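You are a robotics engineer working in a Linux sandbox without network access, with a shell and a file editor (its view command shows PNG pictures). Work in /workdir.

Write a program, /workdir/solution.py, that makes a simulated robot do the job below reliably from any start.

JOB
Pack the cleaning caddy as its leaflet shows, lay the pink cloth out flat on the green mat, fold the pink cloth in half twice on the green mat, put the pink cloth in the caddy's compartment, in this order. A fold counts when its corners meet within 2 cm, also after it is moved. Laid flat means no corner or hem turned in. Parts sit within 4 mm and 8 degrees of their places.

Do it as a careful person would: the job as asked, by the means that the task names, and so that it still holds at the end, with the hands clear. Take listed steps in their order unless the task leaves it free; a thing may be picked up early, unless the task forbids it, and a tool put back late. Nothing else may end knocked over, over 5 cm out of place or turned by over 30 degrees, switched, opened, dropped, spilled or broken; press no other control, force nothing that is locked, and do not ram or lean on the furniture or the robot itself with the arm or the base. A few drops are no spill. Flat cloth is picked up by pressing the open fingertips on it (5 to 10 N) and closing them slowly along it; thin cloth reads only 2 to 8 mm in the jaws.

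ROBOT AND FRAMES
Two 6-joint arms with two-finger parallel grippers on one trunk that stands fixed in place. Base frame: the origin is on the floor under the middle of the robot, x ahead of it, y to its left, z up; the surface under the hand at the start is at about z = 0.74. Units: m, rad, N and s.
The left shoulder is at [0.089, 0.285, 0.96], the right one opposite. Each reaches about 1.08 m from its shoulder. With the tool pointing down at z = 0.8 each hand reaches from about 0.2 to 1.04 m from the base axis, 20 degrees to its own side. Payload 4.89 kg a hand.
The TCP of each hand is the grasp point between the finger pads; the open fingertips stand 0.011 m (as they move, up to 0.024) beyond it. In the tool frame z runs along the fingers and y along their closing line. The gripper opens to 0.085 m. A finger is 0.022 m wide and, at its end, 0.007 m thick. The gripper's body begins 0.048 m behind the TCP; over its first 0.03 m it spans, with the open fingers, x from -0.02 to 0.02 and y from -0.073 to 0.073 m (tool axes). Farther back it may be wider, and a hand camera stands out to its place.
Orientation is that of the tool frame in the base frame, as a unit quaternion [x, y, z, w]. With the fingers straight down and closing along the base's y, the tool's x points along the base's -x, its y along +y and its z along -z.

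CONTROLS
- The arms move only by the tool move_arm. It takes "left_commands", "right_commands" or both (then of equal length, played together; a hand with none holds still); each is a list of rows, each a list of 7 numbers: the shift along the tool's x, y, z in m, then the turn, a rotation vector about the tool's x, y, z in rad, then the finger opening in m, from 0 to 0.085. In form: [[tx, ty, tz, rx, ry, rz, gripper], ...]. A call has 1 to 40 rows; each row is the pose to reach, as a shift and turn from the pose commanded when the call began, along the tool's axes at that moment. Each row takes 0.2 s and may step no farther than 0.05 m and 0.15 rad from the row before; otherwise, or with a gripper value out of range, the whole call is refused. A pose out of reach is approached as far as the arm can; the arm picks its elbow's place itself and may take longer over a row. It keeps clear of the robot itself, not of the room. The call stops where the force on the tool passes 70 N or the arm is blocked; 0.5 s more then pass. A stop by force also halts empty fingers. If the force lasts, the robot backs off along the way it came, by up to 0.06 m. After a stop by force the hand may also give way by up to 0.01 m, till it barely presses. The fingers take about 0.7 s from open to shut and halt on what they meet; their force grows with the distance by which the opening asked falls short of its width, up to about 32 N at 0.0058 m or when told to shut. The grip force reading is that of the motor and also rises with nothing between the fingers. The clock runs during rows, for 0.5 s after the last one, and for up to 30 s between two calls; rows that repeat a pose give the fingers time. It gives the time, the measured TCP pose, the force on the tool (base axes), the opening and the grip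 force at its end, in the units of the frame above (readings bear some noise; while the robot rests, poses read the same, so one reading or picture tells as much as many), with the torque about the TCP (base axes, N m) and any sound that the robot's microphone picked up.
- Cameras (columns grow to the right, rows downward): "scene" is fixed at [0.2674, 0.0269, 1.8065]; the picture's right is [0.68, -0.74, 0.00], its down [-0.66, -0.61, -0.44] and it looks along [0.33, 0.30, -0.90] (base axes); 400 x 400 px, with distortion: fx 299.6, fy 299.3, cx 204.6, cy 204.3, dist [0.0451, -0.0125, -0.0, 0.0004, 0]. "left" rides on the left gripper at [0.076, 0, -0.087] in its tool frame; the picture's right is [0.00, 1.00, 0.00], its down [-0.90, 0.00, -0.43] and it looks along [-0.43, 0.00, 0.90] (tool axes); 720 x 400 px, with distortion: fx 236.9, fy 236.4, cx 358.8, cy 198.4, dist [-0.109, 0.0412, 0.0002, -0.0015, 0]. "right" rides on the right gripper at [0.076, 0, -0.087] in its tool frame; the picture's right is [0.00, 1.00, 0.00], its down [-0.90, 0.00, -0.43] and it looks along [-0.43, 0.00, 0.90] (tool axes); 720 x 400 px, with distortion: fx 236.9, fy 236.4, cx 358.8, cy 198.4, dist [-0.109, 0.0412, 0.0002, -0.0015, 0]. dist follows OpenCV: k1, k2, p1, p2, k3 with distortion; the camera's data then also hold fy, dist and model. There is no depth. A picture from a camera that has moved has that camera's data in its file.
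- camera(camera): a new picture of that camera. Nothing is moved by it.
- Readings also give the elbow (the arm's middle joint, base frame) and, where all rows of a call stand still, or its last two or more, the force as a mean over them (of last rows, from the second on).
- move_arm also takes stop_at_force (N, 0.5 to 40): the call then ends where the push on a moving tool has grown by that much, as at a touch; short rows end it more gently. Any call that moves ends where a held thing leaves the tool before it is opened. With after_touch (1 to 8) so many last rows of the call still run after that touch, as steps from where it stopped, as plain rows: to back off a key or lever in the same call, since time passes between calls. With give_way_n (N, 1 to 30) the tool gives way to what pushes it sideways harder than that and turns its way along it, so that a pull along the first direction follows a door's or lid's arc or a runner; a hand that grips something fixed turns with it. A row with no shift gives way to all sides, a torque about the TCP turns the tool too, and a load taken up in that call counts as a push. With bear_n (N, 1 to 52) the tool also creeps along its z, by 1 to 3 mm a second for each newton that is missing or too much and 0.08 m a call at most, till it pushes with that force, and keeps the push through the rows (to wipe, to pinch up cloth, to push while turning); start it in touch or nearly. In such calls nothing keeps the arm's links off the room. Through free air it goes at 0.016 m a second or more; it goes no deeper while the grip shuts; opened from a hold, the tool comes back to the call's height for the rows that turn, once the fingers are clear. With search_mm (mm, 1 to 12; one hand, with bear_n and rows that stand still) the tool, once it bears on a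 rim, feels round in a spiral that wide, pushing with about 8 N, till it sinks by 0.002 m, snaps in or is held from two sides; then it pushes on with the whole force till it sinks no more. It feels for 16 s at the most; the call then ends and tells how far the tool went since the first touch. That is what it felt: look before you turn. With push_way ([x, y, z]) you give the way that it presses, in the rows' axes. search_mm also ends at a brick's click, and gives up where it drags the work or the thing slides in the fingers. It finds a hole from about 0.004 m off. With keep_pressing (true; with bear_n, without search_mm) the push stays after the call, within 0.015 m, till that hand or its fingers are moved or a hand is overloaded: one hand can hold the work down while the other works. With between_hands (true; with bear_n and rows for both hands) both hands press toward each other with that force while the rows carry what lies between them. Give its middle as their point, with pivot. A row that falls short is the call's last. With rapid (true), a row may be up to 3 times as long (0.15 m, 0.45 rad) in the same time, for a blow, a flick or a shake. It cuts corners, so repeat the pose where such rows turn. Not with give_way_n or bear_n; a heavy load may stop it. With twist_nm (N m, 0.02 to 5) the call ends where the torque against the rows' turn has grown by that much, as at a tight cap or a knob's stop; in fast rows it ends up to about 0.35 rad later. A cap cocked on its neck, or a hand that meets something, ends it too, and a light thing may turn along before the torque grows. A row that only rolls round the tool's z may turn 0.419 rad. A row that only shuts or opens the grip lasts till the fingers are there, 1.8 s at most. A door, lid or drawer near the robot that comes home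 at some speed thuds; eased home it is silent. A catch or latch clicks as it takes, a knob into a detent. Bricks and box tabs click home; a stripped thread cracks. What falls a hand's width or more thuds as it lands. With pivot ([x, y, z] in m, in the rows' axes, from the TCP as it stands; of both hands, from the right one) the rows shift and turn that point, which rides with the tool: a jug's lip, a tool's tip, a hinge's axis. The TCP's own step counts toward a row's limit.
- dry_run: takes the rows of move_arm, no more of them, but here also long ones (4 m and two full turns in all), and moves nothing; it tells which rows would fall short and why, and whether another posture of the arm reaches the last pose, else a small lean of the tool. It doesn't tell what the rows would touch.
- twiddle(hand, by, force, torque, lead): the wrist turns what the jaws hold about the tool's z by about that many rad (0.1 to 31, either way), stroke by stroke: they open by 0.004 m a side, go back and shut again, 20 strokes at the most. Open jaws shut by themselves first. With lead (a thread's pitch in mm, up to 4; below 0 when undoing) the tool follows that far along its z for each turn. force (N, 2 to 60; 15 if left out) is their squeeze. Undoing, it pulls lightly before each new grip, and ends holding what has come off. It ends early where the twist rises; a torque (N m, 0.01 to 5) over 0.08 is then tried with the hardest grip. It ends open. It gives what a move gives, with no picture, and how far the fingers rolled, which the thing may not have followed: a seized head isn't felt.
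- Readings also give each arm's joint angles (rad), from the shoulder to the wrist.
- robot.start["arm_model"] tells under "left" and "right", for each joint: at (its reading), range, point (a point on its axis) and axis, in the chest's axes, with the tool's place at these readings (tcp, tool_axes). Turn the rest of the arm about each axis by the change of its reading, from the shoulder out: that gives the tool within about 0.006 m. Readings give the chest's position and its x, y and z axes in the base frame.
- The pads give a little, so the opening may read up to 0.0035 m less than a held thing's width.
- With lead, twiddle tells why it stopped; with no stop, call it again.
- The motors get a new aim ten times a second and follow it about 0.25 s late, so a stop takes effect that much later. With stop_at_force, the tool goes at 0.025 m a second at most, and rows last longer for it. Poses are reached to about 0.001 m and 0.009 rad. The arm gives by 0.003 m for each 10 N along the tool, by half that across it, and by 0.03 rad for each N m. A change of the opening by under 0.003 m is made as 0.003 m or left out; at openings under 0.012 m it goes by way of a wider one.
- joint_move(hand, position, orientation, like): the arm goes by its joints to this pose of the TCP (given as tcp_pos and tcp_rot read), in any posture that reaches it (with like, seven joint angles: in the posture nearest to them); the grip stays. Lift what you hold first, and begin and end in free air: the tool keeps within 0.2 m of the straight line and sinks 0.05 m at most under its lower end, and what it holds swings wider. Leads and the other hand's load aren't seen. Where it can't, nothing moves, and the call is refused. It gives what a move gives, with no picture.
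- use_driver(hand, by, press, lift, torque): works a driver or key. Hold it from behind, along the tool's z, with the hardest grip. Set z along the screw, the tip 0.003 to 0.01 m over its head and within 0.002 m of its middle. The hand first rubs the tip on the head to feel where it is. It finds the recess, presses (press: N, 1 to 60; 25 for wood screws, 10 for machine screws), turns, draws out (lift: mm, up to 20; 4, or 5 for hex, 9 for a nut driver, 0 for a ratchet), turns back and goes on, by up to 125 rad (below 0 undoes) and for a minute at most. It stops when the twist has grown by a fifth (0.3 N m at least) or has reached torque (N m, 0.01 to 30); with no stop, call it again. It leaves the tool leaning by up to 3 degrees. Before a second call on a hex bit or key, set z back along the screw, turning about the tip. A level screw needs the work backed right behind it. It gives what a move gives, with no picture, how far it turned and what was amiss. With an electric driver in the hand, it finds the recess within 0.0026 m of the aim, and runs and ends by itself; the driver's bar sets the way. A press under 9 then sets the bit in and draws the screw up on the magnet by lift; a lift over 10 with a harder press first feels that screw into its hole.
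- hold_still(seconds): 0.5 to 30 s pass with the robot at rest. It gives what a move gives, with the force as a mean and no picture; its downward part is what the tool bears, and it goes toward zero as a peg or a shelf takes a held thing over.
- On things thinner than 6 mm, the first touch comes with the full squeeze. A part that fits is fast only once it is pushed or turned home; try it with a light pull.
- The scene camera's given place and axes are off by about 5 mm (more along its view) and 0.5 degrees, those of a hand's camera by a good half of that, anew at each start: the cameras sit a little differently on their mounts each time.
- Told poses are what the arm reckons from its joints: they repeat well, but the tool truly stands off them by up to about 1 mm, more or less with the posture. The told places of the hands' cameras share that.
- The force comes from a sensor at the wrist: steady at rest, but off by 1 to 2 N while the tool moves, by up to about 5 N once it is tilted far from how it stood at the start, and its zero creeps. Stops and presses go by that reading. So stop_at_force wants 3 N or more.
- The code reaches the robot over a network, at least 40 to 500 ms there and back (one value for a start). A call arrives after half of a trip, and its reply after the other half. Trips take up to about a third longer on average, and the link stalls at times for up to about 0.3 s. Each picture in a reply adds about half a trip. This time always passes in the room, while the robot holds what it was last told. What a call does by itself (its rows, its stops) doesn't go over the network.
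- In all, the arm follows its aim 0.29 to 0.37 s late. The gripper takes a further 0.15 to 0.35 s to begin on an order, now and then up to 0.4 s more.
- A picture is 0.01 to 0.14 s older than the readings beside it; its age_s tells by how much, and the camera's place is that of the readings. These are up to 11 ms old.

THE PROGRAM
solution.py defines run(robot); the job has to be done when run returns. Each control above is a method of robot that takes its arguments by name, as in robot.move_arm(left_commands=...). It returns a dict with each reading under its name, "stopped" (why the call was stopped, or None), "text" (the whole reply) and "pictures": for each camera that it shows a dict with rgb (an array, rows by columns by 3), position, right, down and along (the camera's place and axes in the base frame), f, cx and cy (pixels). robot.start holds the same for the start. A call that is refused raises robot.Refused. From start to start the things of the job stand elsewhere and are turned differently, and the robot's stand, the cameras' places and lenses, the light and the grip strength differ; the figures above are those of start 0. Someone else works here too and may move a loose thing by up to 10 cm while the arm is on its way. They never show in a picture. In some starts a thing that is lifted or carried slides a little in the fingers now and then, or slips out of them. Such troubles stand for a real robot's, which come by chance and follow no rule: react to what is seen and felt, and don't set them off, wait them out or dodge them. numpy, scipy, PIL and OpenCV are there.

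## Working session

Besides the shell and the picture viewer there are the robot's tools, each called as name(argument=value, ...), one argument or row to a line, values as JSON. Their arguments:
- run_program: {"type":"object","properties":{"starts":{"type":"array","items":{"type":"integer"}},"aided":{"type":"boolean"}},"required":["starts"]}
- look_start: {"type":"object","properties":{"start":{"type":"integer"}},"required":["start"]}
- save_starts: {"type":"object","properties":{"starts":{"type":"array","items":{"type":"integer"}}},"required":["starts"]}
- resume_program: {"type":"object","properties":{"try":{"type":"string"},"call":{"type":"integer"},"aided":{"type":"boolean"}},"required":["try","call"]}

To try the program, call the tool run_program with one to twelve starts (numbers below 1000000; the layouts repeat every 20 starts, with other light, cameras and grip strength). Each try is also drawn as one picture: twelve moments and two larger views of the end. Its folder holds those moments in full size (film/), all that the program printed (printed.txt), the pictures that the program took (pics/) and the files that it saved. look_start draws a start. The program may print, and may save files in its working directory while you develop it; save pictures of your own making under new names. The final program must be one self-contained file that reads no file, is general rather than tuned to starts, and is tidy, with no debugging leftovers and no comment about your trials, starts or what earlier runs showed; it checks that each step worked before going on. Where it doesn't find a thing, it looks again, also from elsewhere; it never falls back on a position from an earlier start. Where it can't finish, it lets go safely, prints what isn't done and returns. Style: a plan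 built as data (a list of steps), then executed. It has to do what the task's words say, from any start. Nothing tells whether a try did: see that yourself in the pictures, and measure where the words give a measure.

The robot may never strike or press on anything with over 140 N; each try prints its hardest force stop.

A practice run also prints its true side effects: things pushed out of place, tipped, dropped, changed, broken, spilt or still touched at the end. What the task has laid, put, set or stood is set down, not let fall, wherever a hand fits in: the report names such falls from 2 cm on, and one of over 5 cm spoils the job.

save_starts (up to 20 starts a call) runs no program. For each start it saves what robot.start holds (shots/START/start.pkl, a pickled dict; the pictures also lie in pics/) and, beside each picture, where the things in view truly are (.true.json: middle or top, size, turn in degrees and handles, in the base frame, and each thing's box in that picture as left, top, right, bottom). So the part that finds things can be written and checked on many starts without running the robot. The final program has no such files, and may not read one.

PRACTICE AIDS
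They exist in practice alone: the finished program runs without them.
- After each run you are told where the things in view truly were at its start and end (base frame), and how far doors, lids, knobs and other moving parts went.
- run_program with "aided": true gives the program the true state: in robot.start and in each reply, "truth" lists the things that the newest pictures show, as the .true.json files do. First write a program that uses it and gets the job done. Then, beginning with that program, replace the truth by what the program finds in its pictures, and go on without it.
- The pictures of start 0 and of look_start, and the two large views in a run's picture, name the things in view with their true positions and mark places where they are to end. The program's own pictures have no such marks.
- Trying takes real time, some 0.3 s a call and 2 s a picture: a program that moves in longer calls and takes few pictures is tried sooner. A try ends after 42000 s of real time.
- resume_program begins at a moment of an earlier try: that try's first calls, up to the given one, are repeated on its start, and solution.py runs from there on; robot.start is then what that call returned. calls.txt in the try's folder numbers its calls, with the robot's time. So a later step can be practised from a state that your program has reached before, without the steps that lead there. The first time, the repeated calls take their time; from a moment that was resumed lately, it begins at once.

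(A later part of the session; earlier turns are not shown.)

```bash
cd /workdir/dev; cat a_core.py b_room.py
```

```text
import itertools
from collections import namedtuple

import cv2
import numpy as np
from scipy import ndimage
from scipy.optimize import least_squares
from scipy.spatial.transform import Rotation as Rot

MAT_Z = 0.74
OPEN = 0.085
HANDS = ('left', 'right')
SIDE = {'left': 1.0, 'right': -1.0}
OTHER = {'left': 'right', 'right': 'left'}
UP = np.array([0.0, 0.0, 1.0])
CAMERA = np.array([0.076, 0.0, -0.087])
WRIST_BALL = -3  # the ball at the wrist's bend, where a motor stands out toward the other arm


class Trouble(Exception):
    """A step did not work out."""


class NoWay(Trouble):
    """A hand cannot get to where it should."""


class Rumpled(Trouble):
    """The cloth is not in the shape that the steps so far should have given it."""


# ---------------------------------------------------------------- geometry

def unit(v):
    v = np.asarray(v, float)
    return v / max(np.linalg.norm(v), 1e-9)


def heading(angle):
    return np.array([np.cos(angle), np.sin(angle)])


def angle_of(v):
    return float(np.arctan2(v[1], v[0]))


def wrap(angle):
    return (angle + np.pi) % (2 * np.pi) - np.pi


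def cross2(a, b):
    return a[..., 0] * b[..., 1] - a[..., 1] * b[..., 0]


def at(xy, z):
    return np.array([xy[0], xy[1], z])


def down(yaw=0.0, pitch=0.0):
    """Fingers down, the camera on the side opposite to `yaw`; `pitch` swings the fingers toward `yaw`."""
    return Rot.from_euler('z', yaw) * Rot.from_euler('y', -pitch) * Rot.from_quat([0, 1, 0, 0])


def yaw_of(turn):
    across = turn.apply([0, 1, 0])
    return float(np.arctan2(-across[0], across[1]))


def split_turn(start, end):
    """A turn as a swing about the vertical, which never passes the wrist's end stop, and a tipping of the tool."""
    yaws = yaw_of(start), yaw_of(end)
    tilts = [Rot.from_euler('z', -yaw) * turn for yaw, turn in zip(yaws, (start, end))]
    return yaws[0], tilts[0], yaws[1] - yaws[0], (tilts[0].inv() * tilts[1]).as_rotvec()


def tip_reach(opening):
    """How far the fingertips stand beyond the TCP."""
    return float(np.interp(opening, [0.0, 0.02, 0.04, 0.06, OPEN], [0.0243, 0.024, 0.0225, 0.019, 0.011]))


# ---------------------------------------------------------------- pictures

class Picture:
    """A camera picture with its projection."""

    def __init__(self, data):
        self.rgb = np.asarray(data['rgb'])
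        self.position = np.array(data['position'], float)
        self.axes = Rot.from_matrix(np.array([data['right'], data['down'], data['along']], float).T).as_matrix()
        self.focal = np.array([data['f'], data.get('fy', data['f'])], float)
        self.centre = np.array([data['cx'], data['cy']], float)
        self.dist = np.array(data.get('dist', np.zeros(5)), float)

    def project(self, points):
        """Pixels of base-frame points; points outside the lens's field land far off the picture."""
        q = (np.asarray(points, float) - self.position) @ self.axes
        depth = np.maximum(q[..., 2], 1e-6)
        x, y = np.clip(q[..., 0] / depth, -4, 4), np.clip(q[..., 1] / depth, -4, 4)
        k1, k2, p1, p2, k3 = self.dist
        r2 = x * x + y * y
        gain = np.maximum(1 + r2 * (k1 + r2 * (k2 + r2 * k3)), 0.5)
        return np.stack([x * gain + 2 * p1 * x * y + p2 * (r2 + 2 * x * x),
                         y * gain + p1 * (r2 + 2 * y * y) + 2 * p2 * x * y], -1) * self.focal + self.centre

    def rays(self, pixels):
        lens = np.array([[self.focal[0], 0, self.centre[0]], [0, self.focal[1], self.centre[1]], [0, 0, 1]])
        flat = cv2.undistortPointsIter(np.asarray(pixels, float).reshape(-1, 1, 2), lens, self.dist, None, None,
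                                       (cv2.TERM_CRITERIA_COUNT, 30, 0)).reshape(-1, 2)
        return np.c_[flat, np.ones(len(flat))] @ self.axes.T

    def on_level(self, pixels, z):
        """Where the pixels' rays meet the level plane at height z."""
        rays = self.rays(pixels)
        return (self.position + rays * (z - self.position[2]) / np.minimum(rays[:, 2:], -1e-3))[:, :2]

    def sample(self, layer, points, outside=0.0):
        """Values of a picture layer at base-frame points."""
        pixels = self.project(points).astype(np.float32)
        shape = pixels.shape[:-1]
        pixels = pixels.reshape(shape[0], -1, 2)
        values = cv2.remap(layer, pixels[..., 0], pixels[..., 1], cv2.INTER_LINEAR, borderValue=(outside,) * 3)
        return values.reshape(shape + layer.shape[2:])


class Grid:
    """A level raster of the bench: rows run along x, columns along y."""

    def __init__(self, middle, half, cell):
        self.cell = cell
        self.low = np.asarray(middle, float)[:2] - half
        counts = np.ceil(2 * np.broadcast_to(half, 2) / cell).astype(int) + 1
        self.xy = self.low + cell * np.stack(np.meshgrid(*map(np.arange, counts), indexing='ij'), -1)

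    def points(self, z):
        return np.dstack([self.xy, np.full(self.xy.shape[:2], z)])

    def outline(self, mask):
        """The outline of the mask's largest patch, counter-clockwise, in metres."""
        contours, _ = cv2.findContours(mask.astype(np.uint8), cv2.RETR_EXTERNAL, cv2.CHAIN_APPROX_NONE)
        line = self.low + self.cell * max(contours, key=cv2.contourArea)[:, 0, ::-1]
        return line if cross2(line, np.roll(line, -1, 0)).sum() > 0 else line[::-1]

    def value(self, layer, xy):
        index = np.moveaxis((np.asarray(xy) - self.low) / self.cell, -1, 0)
        return ndimage.map_coordinates(np.asarray(layer, np.float32), index.reshape(2, -1), order=1).reshape(index.shape[1:])


# ---------------------------------------------------------------- arms

class Arm:
    """Kinematics of one arm, for many poses at once."""

    def __init__(self, model, chest, chest_axes):
        to_base = np.array(chest_axes, float).T
        self.moving = [i for i, axis in enumerate(model['axis']) if np.any(axis)]
        self.zero = np.array(model['at'])[self.moving]
        self.limits = np.array(model['range'])[self.moving]
        self.points = np.array(model['point'])[self.moving] @ to_base.T + chest
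        self.axes = np.array([unit(model['axis'][i]) for i in self.moving]) @ to_base.T
        self.tcp = to_base @ model['tcp'] + chest
        self.tool = Rot.from_matrix(to_base @ np.array(model['tool_axes']).T).as_matrix()

    def forward(self, angles):
        """Joint points, joint axes, TCP and tool axes for each row of joint angles."""
        turn, shift = np.tile(np.eye(3), (len(angles), 1, 1)), np.zeros((len(angles), 3))
        points, axes = [], []
        for point, axis, change in zip(self.points, self.axes, (angles - self.zero).T):
            points.append(turn @ point + shift)
            axes.append(turn @ axis)
            turn = turn @ Rot.from_rotvec(change[:, None] * axis).as_matrix()
            shift = points[-1] - turn @ point
        return np.stack(points, 1), np.stack(axes, 1), turn @ self.tcp + shift, turn @ self.tool

    def solve(self, positions, turns):
        """Joint angles for TCP poses in the working posture, and whether each is reached with room to spare."""
        positions = np.atleast_2d(positions)
        turns = np.broadcast_to(turns.as_matrix(), (len(positions), 3, 3))
        angles = np.tile(self.zero, (len(positions), 1))
        for _ in range(30):
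            points, axes, tcp, tool = self.forward(angles)
            miss = np.c_[positions - tcp, 0.3 * Rot.from_matrix(turns @ tool.transpose(0, 2, 1)).as_rotvec()]
            lever = np.dstack([np.cross(axes, tcp[:, None] - points), 0.3 * axes])
            step = np.linalg.solve(lever @ lever.transpose(0, 2, 1) + 1e-4 * np.eye(6), lever @ miss[..., None])[..., 0]
            angles = angles + step / np.maximum(1, np.abs(step).max(1, keepdims=True) / 0.35)
        angles[:, 5] = wrap(angles[:, 5])
        spare = np.array([0.1, 0.1, 0.25, 0.1, 0.1, 0.12])
        inside = ((angles > self.limits[:, 0] + spare) & (angles < self.limits[:, 1] - spare)).all(1)
        return angles, inside & (np.linalg.norm(miss, axis=1) < 5e-4) & (np.sin(angles[:, 4]) > 0.3)

    def reaches(self, position, turn):
        return bool(self.solve(position, turn)[1].all())

    def link_balls(self, angles):
        """Balls (centres, radii) that cover the elbow, the forearm and the wrist."""
        points = self.forward(angles)[0]
        spans = [(2, 3, (0, 0.25, 0.5, 0.75), 0.055), (3, 4, (-0.16, 0.2, 0.6, 1.0), 0.046), (4, 5, (0.5, 1.0), 0.046)]
        centres = [points[:, a] + t * (points[:, b] - points[:, a]) for a, b, shares, _ in spans for t in shares]
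        return np.stack(centres, 1), np.array([radius for _, _, shares, radius in spans for _ in shares])


def hand_balls(opening):
    """Balls (tool-frame centres, radii) that cover the gripper and its camera."""
    half, tip = opening / 2, tip_reach(opening)
    balls = [(0, 0, z, 0.04) for z in (-0.11, -0.14, -0.17, -0.2, -0.24)]
    balls += [(0, 0, -0.07, 0.026), (0.081, 0, -0.097, 0.019), (0.055, 0, -0.11, 0.01)]
    balls += [(-0.043, 0, z, 0.019) for z in (-0.092, -0.112)]
    for s in (-1, 1):
        elbow = np.array([half + 0.019, tip - 0.051])
        shoulder = np.array([np.interp(opening, [0, 0.04, OPEN], [0.055, 0.063, 0.061]), tip - 0.097])
        balls += [(x, s * (half + 0.0055), tip - z, 0.007) for x in (-0.006, 0.006) for z in (0.007, 0.018, 0.03)]
        balls += [(x, s * y, z, 0.011) for x in (-0.006, 0.006) for y, z in np.linspace(elbow, shoulder, 4)]
        balls += [(0, s * 0.022, -0.075, 0.023), (0, s * (half / 2 + 0.012), tip - 0.06, 0.018)]
    balls = np.array(balls)
    return balls[:, :3], balls[:, 3]


class Rig:
    """The robot, moved by base-frame poses."""

    def __init__(self, robot):
        self.robot = robot
        self.reading = robot.start
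        self.grip = {hand: OPEN for hand in HANDS}
        chest = np.array(self.reading['chest position'], float)
        self.arms = {hand: Arm(self.reading['arm_model'][hand], chest, self.reading['chest axes']) for hand in HANDS}

    def position(self, hand):
        return np.array(self.reading[hand + '_tcp_pos'], float)

    def turn(self, hand):
        return Rot.from_quat(self.reading[hand + '_tcp_rot'])

    def width(self, hand):
        return self.reading[hand + '_grip_width']

    def force(self, hand):
        return np.array(self.reading[hand + '_contact_force'], float)

    def send(self, rows, **options):
        """Plays tool-frame rows ({hand: rows}) and tells why they stopped, if they did."""
        commands = {hand + '_commands': np.asarray(rows[hand], float).tolist() for hand in rows}
        self.reading = self.robot.move_arm(**commands, **options)
        for hand in rows:
            self.grip[hand] = float(rows[hand][-1][6])
        return self.reading['stopped']

    def trace(self, ways, step=0.045, spin=0.14):
        """Cuts way points ({hand: [(position, turn, opening), ...]}) into short steps, in time with each other.

        A turn or opening of None stays as it is. Each list begins with the hand's present pose.
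        """
        poses = {hand: [(self.position(hand), self.turn(hand), self.grip[hand])] for hand in ways}
        for stage in zip(*ways.values()):
            legs, count = {}, 1
            for hand, (position, turn, opening) in zip(ways, stage):
                p, r, g = poses[hand][-1]
                yaw, tilt, swing, tip = split_turn(r, r if turn is None else turn)
                legs[hand] = (p, np.asarray(position, float) - p, yaw, tilt, swing, tip, g if opening is None else opening)
                count = max(count, np.linalg.norm(legs[hand][1]) / step, (abs(swing) + np.linalg.norm(tip)) / spin)
            for hand, (p, shift, yaw, tilt, swing, tip, opening) in legs.items():
                poses[hand] += [(p + t * shift, Rot.from_euler('z', yaw + t * swing) * tilt * Rot.from_rotvec(t * tip), opening)
                                for t in np.linspace(0, 1, int(np.ceil(count)) + 1)[1:]]
        return poses

    def follow(self, ways, step=0.045, spin=0.14, rest=0, **options):
        """Leads the hands together through their way points. Returns the reason of a stop, or None."""
        poses = {hand: way + way[-1:] * rest for hand, way in self.trace(ways, step, spin).items()}
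        first, total = 1, len(next(iter(poses.values())))
        while first < total:
            rows = {}
            for hand, way in poses.items():
                origin, back = way[first - 1][0], way[first - 1][1].inv()
                rows[hand] = np.array([[*back.apply(p - origin), *(back * r).as_rotvec(), g] for p, r, g in way[first:first + 40]])
            turned = np.max([np.linalg.norm(block[:, 3:6], axis=1) for block in rows.values()], axis=0)
            count = int(np.argmax(turned > 2.6)) or len(turned)
            stopped = self.send({hand: block[:count] for hand, block in rows.items()}, **options)
            first += count
            if not stopped and max(np.linalg.norm(way[first - 1][0] - self.position(hand)) for hand, way in poses.items()) > 0.025:
                stopped = 'a hand has fallen short of its place'
            if stopped:
                return stopped
        return None

    def go(self, hand, position, turn=None, opening=None, **options):
        return self.follow({hand: [(position, turn, opening)]}, **options)

    def fingers(self, hands, openings, **options):
        """Works the fingers through these openings, one a row, while the tools stand."""
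        return self.send({hand: [[0, 0, 0, 0, 0, 0, opening] for opening in openings] for hand in hands}, **options)


def remount(picture, turn, shift):
    """Corrects a picture's pose by a small turn and shift in the camera's own axes."""
    picture.position = picture.position + picture.axes @ shift
    picture.axes = picture.axes @ turn.as_matrix()



# ---------------------------------------------------------------- the room

class Cylinder:
    """A round thing: the middle of its foot, its axis, radius and length."""

    def __init__(self, foot, axis, radius, length):
        self.foot, self.axis, self.radius, self.length = np.asarray(foot, float), unit(axis), radius, length
        self.middle = self.foot + self.axis * length / 2

    def distance(self, points):
        along = (points - self.foot) @ self.axis
        radial = np.linalg.norm(points - self.foot - along[..., None] * self.axis, axis=-1) - self.radius
        axial = np.abs(along - self.length / 2) - self.length / 2
        return np.hypot(np.maximum(radial, 0), np.maximum(axial, 0)) + np.minimum(np.maximum(radial, axial), 0)


class Caddy:
    """The caddy's place: its own x runs from the front to the back, its y toward the wells."""

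    HALF = np.array([0.103, 0.165])
    RIM_Z, FOAM_Z, FLOOR_Z = MAT_Z + 0.03, MAT_Z + 0.03, MAT_Z + 0.005
    COMPARTMENT, COMPARTMENT_HALF = np.array([0.0, -0.062]), 0.099

    def __init__(self, middle, yaw):
        self.middle, self.yaw = np.asarray(middle, float), yaw

    def place(self, own):
        own = np.asarray(own, float)
        return self.middle + own[..., :1] * heading(self.yaw) + own[..., 1:2] * heading(self.yaw + np.pi / 2)

    def own(self, xy):
        return (xy[..., :2] - self.middle) @ np.array([heading(self.yaw), heading(self.yaw + np.pi / 2)]).T

    def distance(self, points):
        outside = np.concatenate([np.abs(self.own(points)) - self.HALF, points[..., 2:] - self.RIM_Z], -1)
        hollow = np.minimum(self.COMPARTMENT_HALF - np.abs(self.own(points) - self.COMPARTMENT).max(-1), points[..., 2] - self.FLOOR_Z + 0.004)
        return np.maximum(np.linalg.norm(np.maximum(outside, 0), axis=-1) + np.minimum(outside.max(-1), 0), hollow)


class Room:
    """What the arms have to keep clear of."""

    def __init__(self, wall_y, boards_x):
        self.wall_y, self.boards_x = wall_y, boards_x
        self.things = {}

    def clearance(self, centres, radii, skip=()):
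        """The least gap between the balls of each pose and the room."""
        x, y, z = np.moveaxis(centres, -1, 0)
        gaps = [self.wall_y - 0.012 - y, z - MAT_Z + 0.004,
                np.maximum(0.95 * (self.boards_x - x) + 0.3 * (z - MAT_Z), z - MAT_Z - 0.28)]
        gaps += [thing.distance(centres) for name, thing in self.things.items() if name not in skip]
        return (np.min(gaps, axis=0) - radii).min(-1)


def body_balls(rig, hand, positions, turns, opening, load=None):
    """The balls of the hand, its load and its arm at these poses, and whether each pose is reached."""
    angles, reached = rig.arms[hand].solve(positions, turns)
    own, radii = hand_balls(opening)
    if load is not None:
        own, radii = np.r_[own, load[0]], np.r_[radii, load[1]]
    centres = np.atleast_2d(positions)[:, None] + own @ np.swapaxes(turns.as_matrix(), -1, -2)
    links, link_radii = rig.arms[hand].link_balls(angles)
    return np.concatenate([centres, links], 1), np.r_[radii, link_radii + 0.015], reached


def room_for(rig, room, hand, positions, turns, opening, load=None, skip=()):
    """The clearance at each of these poses; a pose out of reach has none."""
    centres, radii, reached = body_balls(rig, hand, positions, turns, opening, load)
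    return np.where(reached, room.clearance(centres, radii, skip), -1.0)


def travel(rig, room, hand, position, turn, opening=None, load=None, skip=()):
    """Takes the hand to a pose by the simplest clear way: level, higher up, farther from the wall, or aslant."""
    here, position = rig.position(hand), np.asarray(position, float)
    width = rig.grip[hand] if opening is None else max(opening, rig.grip[hand])
    ways, options = [], []
    for aside, rise in itertools.product((0, 0.08, 0.16, 0.25), (0, 0.04, 0.09, 0.15)):
        level, limit = max(here[2], position[2]) + rise, max(here[1], position[1]) - aside
        ways.append([(at(here, level), None), ((here[0], min(here[1], limit), level), None),
                     ((position[0], min(position[1], limit), level), turn), (at(position, level), turn), (position, turn)])
    ways += [[(here + rise * UP, None), (here + [-back, 0, rise + back], None), (position, turn)] for rise in (0.04, 0) for back in (0, 0.08)]
    for way in ways:
        way = [(p, r, opening) for i, (p, r) in enumerate(way)
               if i == 2 or np.linalg.norm(np.subtract(p, way[i - 1][0] if i else here)) > 1e-3]
        poses = rig.trace({hand: way}, step=0.02)[hand]
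        gaps = room_for(rig, room, hand, np.array([p for p, _, _ in poses]), Rot.concatenate([r for _, r, _ in poses]),
                        width, load, skip)
        options.append((gaps[1:].min() - min(0.012, max(gaps[0], -0.02) - 0.002, max(gaps[-1], -0.012) - 0.002), way))
        if options[-1][0] >= 0:
            break
    margin, way = max(options, key=lambda option: option[0])
    if margin < -0.008:
        raise NoWay('no clear way for the %s hand' % hand)
    stopped = rig.follow({hand: way})
    if stopped:
        raise Trouble(stopped)
```

```bash
cd /workdir/dev; cat j_fold.py k_plan.py z_debug.py
```

```text
# ---------------------------------------------------------------- folding and stowing

def framed(outline, toward):
    """The fitted corners, so ordered that the last two lie toward this direction, and how far the outline strays."""
    corners, stray = outline.frame()
    first = np.argmin((corners + np.roll(corners, -1, 0)) @ toward)
    return np.roll(corners, -first, 0), stray


def see_folded(bench, near, floor=MAT_Z):
    """Looks at the cloth from close by and checks that it has the shape that its folds so far should give it."""
    outline = bench.cloth = see_cloth(bench, near, 0.28, floor + 0.004 * bench.folds, -np.pi / 2 if bench.folds == 1 else 0.0)
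    corners, stray = framed(outline, heading(0))
    sides = np.linalg.norm(corners - np.roll(corners, -1, 0), axis=1)
    log('   folded? sides', sides.round(4), 'stray %.4f' % stray)
    if stray > 0.02 or np.abs(sides - CLOTH / np.array([2, bench.folds] * 2)).max() > 0.025:
        raise Rumpled('the fold is not neat')


def plan_drape(bench, end):
    """How both hands can pinch a middle line of the cloth, lift it and lay it down leftward, with the fold at `end`."""
    rig, plans, way = bench.rig, [], heading(np.pi / 2)
    stations = (0.2, 0.17, 0), (0.18, 0.132, 0), (0.12, 0.095, 0), (0.04, 0.017, 0.5), (0, 0.014, 0.5)
    corners, _ = framed(bench.cloth, heading(0))
    edges = (corners + np.roll(corners, -1, 0)) / 2
    for (left, right), flips in itertools.product((edges[[3, 1]], edges[[2, 0]]), itertools.product((0, np.pi), repeat=2)):
        across, middle, half = unit(left - right), (left + right) / 2, np.linalg.norm(left - right) / 2 - 0.018
        spots = {hand: Spot(middle + half * SIDE[hand] * across, SIDE[hand] * across, flip, 0.04) for hand, flip in zip(HANDS, flips)}
        swing, ways = -angle_of(across), {}
        if not all(wrist_allows(hand, spot.yaw, spot.yaw + swing) for hand, spot in spots.items()):
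            continue
        for hand, spot in spots.items():
            ways[hand] = [tip_pose(rig, hand, at(middle + share * (end - stations[0][0] * way - middle)
                                                 + half * SIDE[hand] * heading((share - 1) * swing), MAT_Z + 0.17),
                                   down(spot.yaw + share * swing)) for share in np.linspace(0, 1, 2 + int(abs(swing) / 0.28))[:-1]]
            ways[hand] += laying_way(rig, hand, end + [half * SIDE[hand], 0], way, down(spot.yaw + swing), stations)
        gap = leeway(bench, {hand: approach + ways[hand] for hand, approach in pinch_ways(bench, spots).items()})
        if gap > -0.01:
            plans.append((min(gap, 0.005) - 0.001 * (abs(swing) + sum(abs(spot.yaw) for spot in spots.values())), spots, ways))
    log('   drapes', [(round(float(plan[0]), 4), len(plan[2]['left'])) for plan in plans])
    if not plans:
        raise Rumpled('the middle of the cloth is out of reach')
    return max(plans, key=lambda plan: plan[0])[1:]


def fold_once(bench):
    """Lifts the cloth by its middle line, so that its halves hang together, and lays them down with the fold on the left."""
    rig, zone = bench.rig, bench.zone
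    end = np.array([zone.front + 0.16, np.clip(0.08, zone.right + 0.2, zone.left - 0.12)])
    spots, ways = plan_drape(bench, end)
    bench.folds = 1
    pinch(bench, spots)
    show(bench, 'pinched')
    carry(rig, {hand: ways[hand][:-4] for hand in HANDS}, step=0.03, rest=4)
    show(bench, 'hang')
    carry(rig, {hand: ways[hand][-4:] for hand in HANDS}, step=0.025, rest=1)
    show(bench, 'laid')
    let_go(rig, HANDS, 0.025)
    see_folded(bench, end - [0, 0.065])


def fold_again(bench):
    """Lifts the strip by its middle and draws the hanging halves up over the bench's front edge, which combs them together.

    On the open side the fingers lean onto the ledge of the lower ply, which would otherwise stay lying.
    """
    rig, way = bench.rig, heading(0)
    corners, _ = framed(bench.cloth, way)
    closed, opened = (corners[0] + corners[3]) / 2, (corners[1] + corners[2]) / 2
    across = unit(closed - opened)
    spots = {'left': Spot(closed - 0.014 * across, across, np.pi, 0.045), 'right': Spot(opened + TRIAL['inset'] * across, -across, np.pi, 0.045, TRIAL['lean'])}
    half, middle = np.linalg.norm(spots['left'].xy - spots['right'].xy) / 2 - 0.001, (spots['left'].xy + spots['right'].xy) / 2
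    end, square = np.array([bench.zone.front + 0.15, middle[1]]), Rot.from_euler('z', np.pi / 2 - angle_of(across))
    stations = (0.2, 0.17, 0), (0.2, 0.07, 0.7), (0.1, 0.035, 0.7), (0, 0.016, 0.7)
    ways = {}
    for hand, spot in spots.items():
        ways[hand] = [tip_pose(rig, hand, at(middle + [0, SIDE[hand] * half], MAT_Z + 0.17), square * spot.turn)]
        ways[hand] += laying_way(rig, hand, end + [0, SIDE[hand] * half], way, square * spot.turn, stations)
    bench.folds = 2
    log('   drapes', leeway(bench, pinch_ways(bench, spots)))
    part_hands(bench, {hand: way[:2] for hand, way in pinch_ways(bench, spots).items()}); film(bench, 'over')
    pinch(bench, spots, TRIAL['force'])
    show(bench, 'pinched'); film(bench, 'pinched')
    log('   drapes', leeway(bench, ways))
    carry(rig, {hand: ways[hand][:1] for hand in HANDS}, step=0.025)
    show(bench, 'lifted'); film(bench, 'lifted')
    carry(rig, {hand: ways[hand][1:3] for hand in HANDS}, step=0.03, rest=2)
    show(bench, 'hang')
    carry(rig, {hand: ways[hand][3:] for hand in HANDS}, step=0.025, rest=1)
    show(bench, 'laid'); film(bench, 'laid')
    let_go(rig, HANDS, 0.025)
    see_folded(bench, end - 0.06 * way)


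def stow(bench):
    """Pinches the folded cloth by its closed corner and draws it over the rim into the compartment, corner to corner."""
    rig = bench.rig
    bench.find_caddy()
    see_folded(bench, bench.cloth.middle)
    caddy, corners = bench.caddy, bench.cloth.corners()
    corner = corners[np.argmax(corners @ heading(np.pi / 4))]
    out = unit(corner - bench.cloth.middle)
    spot = Spot(corner - TRIAL['depth'] * out, out, 0, TRIAL['opening'])
    middle, way = caddy.place(Caddy.COMPARTMENT), heading(caddy.yaw + np.pi / 4)
    gate = caddy.place(Caddy.COMPARTMENT + [-0.065, -0.075])
    stations = ((spot.xy + 0.015 * unit(gate - spot.xy), 0.055, spot.yaw), (gate, 0.06, (angle_of(gate - spot.xy) + spot.yaw) / 2),
                (middle + 0.02 * way, 0.045, angle_of(way)), (middle + 0.085 * way, 0.018, angle_of(way)))
    pinch(bench, {'left': spot})
    show(bench, 'pinched'); film(bench, 'pinched', ['left'])
    for xy, rise, yaw in stations:
        carry(rig, {'left': [tip_pose(rig, 'left', at(xy, MAT_Z + rise), down(yaw))]}, step=0.015)
        show(bench, 'drawn'); film(bench, 'drawn', ['left'])
    let_go(rig, ['left'], 0.03)
    see_folded(bench, middle, Caddy.FLOOR_Z)
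    log('   in caddy', np.abs(caddy.own(bench.cloth.line) - Caddy.COMPARTMENT).max(0), bench.cloth.middle - middle)
    if np.abs(caddy.own(bench.cloth.line) - Caddy.COMPARTMENT).max() > Caddy.COMPARTMENT_HALF + 0.003:
        raise Rumpled('the cloth is not inside the compartment')


# ---------------------------------------------------------------- the job

# `again` names the step to go back to after a failure; `tries` is how often the step may fail.
Step = namedtuple('Step', 'name routine arguments again tries')
LAY_FLAT = 'lay the cloth out flat'
PLAN = [
    Step('find the mat, the caddy and the items', survey, (), None, 3),
    *[Step('pack the ' + item.name, pack, (item,), None, 4) for item in ITEMS],
    Step('find room for the cloth', find_zone, (), None, 2),
    Step(LAY_FLAT, lay_flat, (), None, 2),
    Step('fold the cloth in half', fold_once, (), LAY_FLAT, 4),
    Step('fold the cloth in half again', fold_again, (), LAY_FLAT, 4),
    Step('put the cloth in the compartment', stow, (), LAY_FLAT, 4),
]


def free_hands(bench):
    """After a failure: sets down what the hands still hold and takes them clear."""
    rig = bench.rig
    if bench.zone:
        bench.let_go_at = lay_down(bench)
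    elif bench.room:
        if rig.grip['left'] < rig.width('left') - 0.002:
            rig.go('left', at(rig.position('left'), MAT_Z + 0.03), step=0.005, stop_at_force=5)
        rig.fingers(['left'], [min(rig.width('left') + 0.012, OPEN)])
        rig.follow({'left': [raised(rig, 'left', 0.95)]})


def execute(bench, plan):
    """Works through the plan. Returns the steps that are not done."""
    names, failures, index = [step.name for step in plan], dict.fromkeys(plan, 0), 0
    while index < len(plan):
        step = plan[index]
        log('==', step.name)
        try:
            step.routine(bench, *step.arguments)
            index += 1
        except (Trouble, bench.rig.robot.Refused) as trouble:
            print('Could not %s: %s.' % (step.name, trouble))
            log('TROUBLE', trouble)
            free_hands(bench)
            failures[step] += 1
            if failures[step] == step.tries or out_of_time(bench):
                break
            index = names.index(step.again or step.name)
    return plan[index:]


def run(robot):
    robot = dev_setup(robot)
    bench = Bench(Rig(robot))
    left = execute(bench, PLAN)
    if bench.zone:
        bench.rig.follow({hand: [raised(bench.rig, hand), aside(bench, hand)] for hand in HANDS})
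    print('Not done: %s.' % '; '.join(step.name for step in left) if left else 'Done.')

# ---------------------------------------------------------------- debugging aids
import time, pickle
MODEL = {'left': {'at': [-0.21502, -0.09809, 0.0, 1.86785, 1.77238, 1.56957, -0.21433], 'range': [[-2.96706, 2.96706], [-1.65806, 1.95477], [0.0, 0.0], [0.03491, 2.86234], [-1.15192, 4.76475], [-2.96706, 2.96706], [-3.05433, 3.05433]], 'point': [[0.06, 0.42, 0.0], [0.0894, 0.2852, 0.0], [0.0894, 0.2852, 0.0], [0.0208, 0.4043, 0.423], [0.3962, 0.4863, 0.3455], [0.4233, 0.3622, 0.3455], [0.5213, 0.3835, 0.2458]], 'axis': [[0.0, 0.0, -1.0], [-0.2133, 0.977, 0.0], [0.0, 0.0, 0.0], [-0.2133, 0.977, 0.0], [0.2133, -0.977, 0.0], [0.977, 0.2133, 0.0029], [-0.003, 0.0006, 1.0]], 'slides': [False, False, False, False, False, False, False], 'tcp': [0.5218, 0.3834, 0.1038], 'tool_axes': [[-1.0, -0.0007, -0.003], [-0.0007, 1.0, -0.0006], [0.003, -0.0006, -1.0]]}, 'right': {'at': [0.47578, 0.366, 0.0, 1.45491, 1.82143, 1.57097, 0.47543], 'range': [[-2.96706, 2.96706], [-1.65806, 1.95477], [0.0, 0.0], [0.03491, 2.86234], [-1.15192, 4.76475], [-2.96706, 2.96706], [-3.05433, 3.05433]], 'point': [[0.06, -0.42, 0.0], [-0.0032, -0.2973, 0.0], [-0.0032, -0.2973, 0.0], [0.192, -0.3441, 0.3968], [0.5296, -0.1702, 0.2998], [0.4715, -0.0573, 0.2998], [0.5604, -0.0115, 0.1998]], 'axis': [[0.0, 0.0, 1.0], [-0.458, 0.8889, 0.0], [0.0, 0.0, 0.0], [-0.458, 0.8889, 0.0], [0.458, -0.8889, 0.0], [-0.8889, -0.458, -0.0005], [0.0005, 0.0, -1.0]], 'slides': [False, False, False, False, False, False, False], 'tcp': [0.5605, -0.0115, 0.0578], 'tool_axes': [[-1.0, -0.0003, -0.0005], [-0.0003, 1.0, 0.0], [0.0005, 0.0, -1.0]]}}
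_LOG = open('log.txt', 'w', buffering=1)
def log(*a): print(*a, file=_LOG)
class Spy:
    def __init__(s, robot):
        s._r = robot; s.start = robot.start; s.Refused = robot.Refused; s.truth = {t['name']: t for t in robot.start.get('truth') or []}; s.n = 0; s.clock = 0
        s.resumed = 'arm_model' not in s.start
        if 'left_tcp_pos' not in s.start: s.start = s.hold_still(seconds=0.5)
        s.start = dict(s.start); s.start.setdefault('arm_model', MODEL)
    def __getattr__(s, name):
        f = getattr(s._r, name)
        def call(**kw):
            t = time.time(); r = f(**kw); s.n += 1
            for x in r.get('truth') or []: s.truth[x['name']] = x
            if 'clock' in r:
                if not r['stopped'] and any(w in r['text'] for w in ('short', 'near', 'reach')): log('   TEXT', ' / '.join(l for l in r['text'].split('\n') if any(w in l for w in ('short', 'near', 'reach')))[:300])
                s.clock = r['clock']
                hs = [h for h in HANDS if h + '_commands' in kw or kw.get('hand') == h] or HANDS
                log('#%d t=%.1f' % (s.n, r['clock']), *['%s%s F%s%s w%.4f' % (h[0], r[h + '_tcp_pos'], r[h + '_contact_force'], ' M%s' % r[h + '_moment'] if 'bear_n' in kw else '', r[h + '_grip_width']) for h in hs],
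                      *['%s=%s' % (k, v) for k, v in kw.items() if 'commands' not in k and k != 'push_way'], ('STOP ' + r['stopped'][:150]) if r['stopped'] else '', *[l for l in r['text'].split('\n') if 'sound' in l or 'heard' in l or 'felt' in l], '(%.0fs)' % (time.time() - t))
            elif name == 'camera':
                c = [x for x in r.get('truth') or [] if x['name'] == 'pink cloth']
                log('#%d pic %s' % (s.n, kw['camera']), *(['cloth', c[0]['own_corners'], 'open', c[0]['lies_open'], 'top', c[0]['top_z']] if c and SHOW_CLOTH[0] else []))
            return r
        return call
SHOW_CLOTH = [True]
SHOT = [0]; RECORDS = []; VARIANT = 0; ROUNDS = 15; TRIAL = dict(along=0.018, inward=0.028, span=0.04, depth=0.02, opening=0.05, press=0, gather=0.04, tilt=0.0038, pin=0.031, force=12, inset=0.015, lean=0.25, flip=np.pi / 2, cut=0.006); RNG = np.random.default_rng()
def truth_corners(bench):
    c = bench.rig.robot.truth.get('pink cloth')
    return (np.array(c['own_corners']), c['lies_open']) if c else (np.zeros((4, 3)), 0)
def show(bench, text):
    c, o = truth_corners(bench); d = lambda i, j: int(round(1000 * float(np.linalg.norm(c[i] - c[j]))))
    log('   TRUE', text, c.round(3).tolist(), '01', d(0, 1), '23', d(2, 3), '03', d(0, 3), '12', d(1, 2), '02', d(0, 2), '13', d(1, 3), 'open', o)
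def draw(bench, marks=(), text=''):
    view = bench.view; mid = view.on_level(view.centre, MAT_Z)[0] if view.position[2] < 1.08 else bench.zone.middle
    g = Grid(mid, 0.26, 0.001)
    im = (np.clip(view.sample(view.colour, g.points(MAT_Z + 0.002)) * 1.25, 0, 1) * 255).astype(np.uint8)[:, :, ::-1].copy()
    px = lambda p: tuple(int(round(v)) for v in ((np.asarray(p)[:2] - g.low) / g.cell)[::-1])
    for i, p in enumerate(truth_corners(bench)[0]):
        cv2.circle(im, px(view.on_level(view.project(p), MAT_Z)[0]), 6, [(255, 0, 0), (0, 255, 255), (255, 255, 0), (0, 0, 0)][i], 2)
    for p in marks: cv2.drawMarker(im, px(p), (255, 255, 255), cv2.MARKER_TILTED_CROSS, 16, 2)
    im = im[::-1, ::-1].copy()
    cv2.putText(im, '%d o%.2f %s' % (bench.rig.robot.n, truth_corners(bench)[1], text), (4, 26), 0, 0.9, (0, 255, 255), 2)
    cv2.imwrite('snap_%02d.jpg' % SHOT[0], im)
def record(bench, outline):
    SHOT[0] += 1; draw(bench); v = bench.view; rig = bench.rig
    RECORDS.append(dict(n=rig.robot.n, pic=dict(rgb=v.rgb, position=v.position, right=v.axes[:, 0], down=v.axes[:, 1], along=v.axes[:, 2], f=v.focal[0], fy=v.focal[1], cx=v.centre[0], cy=v.centre[1], dist=v.dist),
                        tcp=rig.position('left'), quat=rig.turn('left').as_quat(), width=rig.width('left'), truth=rig.robot.truth.get('pink cloth'), zone=vars(bench.zone)))
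    pickle.dump(RECORDS, open('cloth.pkl', 'wb')); show(bench, 'seen %d' % SHOT[0])
def note_choice(bench, tips, beliefs, taken, score):
    draw(bench, [tips[i].xy for i in taken], 's%.2f' % score)
    RECORDS[-1].update(taken=taken, beliefs=beliefs, tips=[tuple(t) for t in tips]); c = truth_corners(bench)[0]
    log('   CHOICE', taken, round(score, 2), *['%s%d/%.2f/%dmm' % ('*' * (i in taken), np.degrees(t.angle), beliefs[i], 1000 * np.linalg.norm(c[:, :2] - t.xy, axis=1).min()) for i, t in enumerate(tips) if t.angle < 2.5 or i in taken])
def new_trial():
    TRIAL.update(depth=float(RNG.choice([0.022, 0.028])), opening=float(RNG.choice([0.028, 0.034, 0.04])), press=int(RNG.integers(2))); log('   TRIAL', TRIAL)
def note_pinch(bench, spots, attempt):
    c = truth_corners(bench)[0]
    for h, spot in spots.items():
        d = np.linalg.norm(c - tip_of(bench.rig, h), axis=1)
        log('   PINCH', h, 'try', attempt, 'open %.3f w %.4f' % (spot.opening, bench.rig.width(h)), 'corner', d.argmin(), '%dmm' % (1000 * d.min()))
def note_hang(bench, spots):
    c = truth_corners(bench)[0]
    log('   HANG', *['%s %s' % (h[0], (1000 * np.linalg.norm(c - tip_of(bench.rig, h), axis=1)).astype(int).tolist()) for h in spots], 'drop', (1000 * (tip_of(bench.rig, list(spots)[0])[2] - c[:, 2])).astype(int).tolist())
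def pic_of(v):
    return dict(rgb=v.rgb, position=v.position, right=v.axes[:, 0], down=v.axes[:, 1], along=v.axes[:, 2], f=v.focal[0], fy=v.focal[1], cx=v.centre[0], cy=v.centre[1], dist=v.dist)
def second_view(bench):
    rig = bench.rig; rig.go('left', rig.position('left') + [0, 0.17, -0.06]); v = bench.look()
    RECORDS[-1]['second'] = dict(pic=pic_of(v), tcp=rig.position('left'), quat=rig.turn('left').as_quat(), width=rig.width('left'))
DROP = [None]
def note_fallen(bench, item, shape):
    t = bench.rig.robot.truth.get(item.name)
    log('   FALLEN', item.name, None if shape is None else (shape.middle.round(4).tolist(), shape.axis.round(2).tolist()), 'true', {k: t[k] for k in t if k not in ('name', 'box')} if t else None)
def note_lifted(bench, item, held, grasp):
    if DROP[0] == item.name:
        DROP[0] = None; rig = bench.rig; log('   TEST DROP', item.name)
        end = held.tcp_for(bench.caddy.place(item.well), MAT_Z + 0.14, grasp.end_turn); share = RNG.uniform(0.4, 1)
        travel(rig, bench.room, 'left', at(rig.position('left') + share * (end - rig.position('left')) + [0, -0.01, 0], end[2]), grasp.end_turn, load=held.balls)
        rig.fingers(['left'], [grasp.opening]); rig.go('left', rig.position('left') + 0.02 * UP, rest=4); rig.fingers(['left'], [0])
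def setup19(robot):
    rig = Rig(robot); SHOW_CLOTH[0] = False
    bench = Bench(rig); bench.corner = np.array([0.406, 0.577]); bench.room = Room(0.598, 0.775); bench.room.things['caddy'] = Caddy((0.66, 0.385), 0)
    for item in ITEMS: bench.room.things[item.name] = bench.seat_of(item)
    bench.zone = Zone(0.406, 0.775, -0.25, 0.17)
    return bench
def setup_at(robot, ox, oy, right=-0.208):
    rig = Rig(robot); SHOW_CLOTH[0] = False
    bench = Bench(rig); bench.corner = np.array([0.456 + ox, 0.627 + oy]); bench.room = Room(0.648 + oy, 0.84 + ox); bench.room.things['caddy'] = Caddy((0.71 + ox, 0.435 + oy), 0)
    for item in ITEMS: bench.room.things[item.name] = bench.seat_of(item); bench.packed.add(item.name)
    bench.zone = Zone(0.456 + ox, 0.84 + ox, right + oy, 0.27 + oy)
    return bench
FILM = []
def film(bench, text, hands=HANDS):
    for h in hands:
        im = np.asarray(bench.rig.robot.camera(camera=h)['pictures'][h]['rgb'])[100:400, 160:560, ::-1].copy()
        cv2.putText(im, '%s %s w%.1f' % (h[0], text, 1000 * bench.rig.width(h)), (3, 14), 0, 0.5, (0, 255, 255), 1); FILM.append(im)
    pickle.dump(FILM, open('film.pkl', 'wb'))
T0 = time.time(); LIMIT = 800
def out_of_time(bench): return bench.rig.robot.clock > LIMIT
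def dev_setup(robot):
    global VARIANT
    robot = Spy(robot); SHOW_CLOTH[0] = False
    VARIANT = int(RNG.integers(4)); DROP[0] = ITEMS[RNG.integers(6)].name if RNG.random() < 0.5 else None
    def lenient(bench, item, count={}):
        try: pack(bench, item)
        except Trouble as e:
            count[item.name] = count.get(item.name, 0) + 1
            if count[item.name] < 3: raise
            log('TROUBLE GIVEN UP', e); free_hands(bench); bench.packed.add(item.name)
    PLAN[:] = [s._replace(routine=lenient) if s.routine is pack else s for s in PLAN]
    log('VARIANT', VARIANT, 'DROP', DROP[0]); return robot
```

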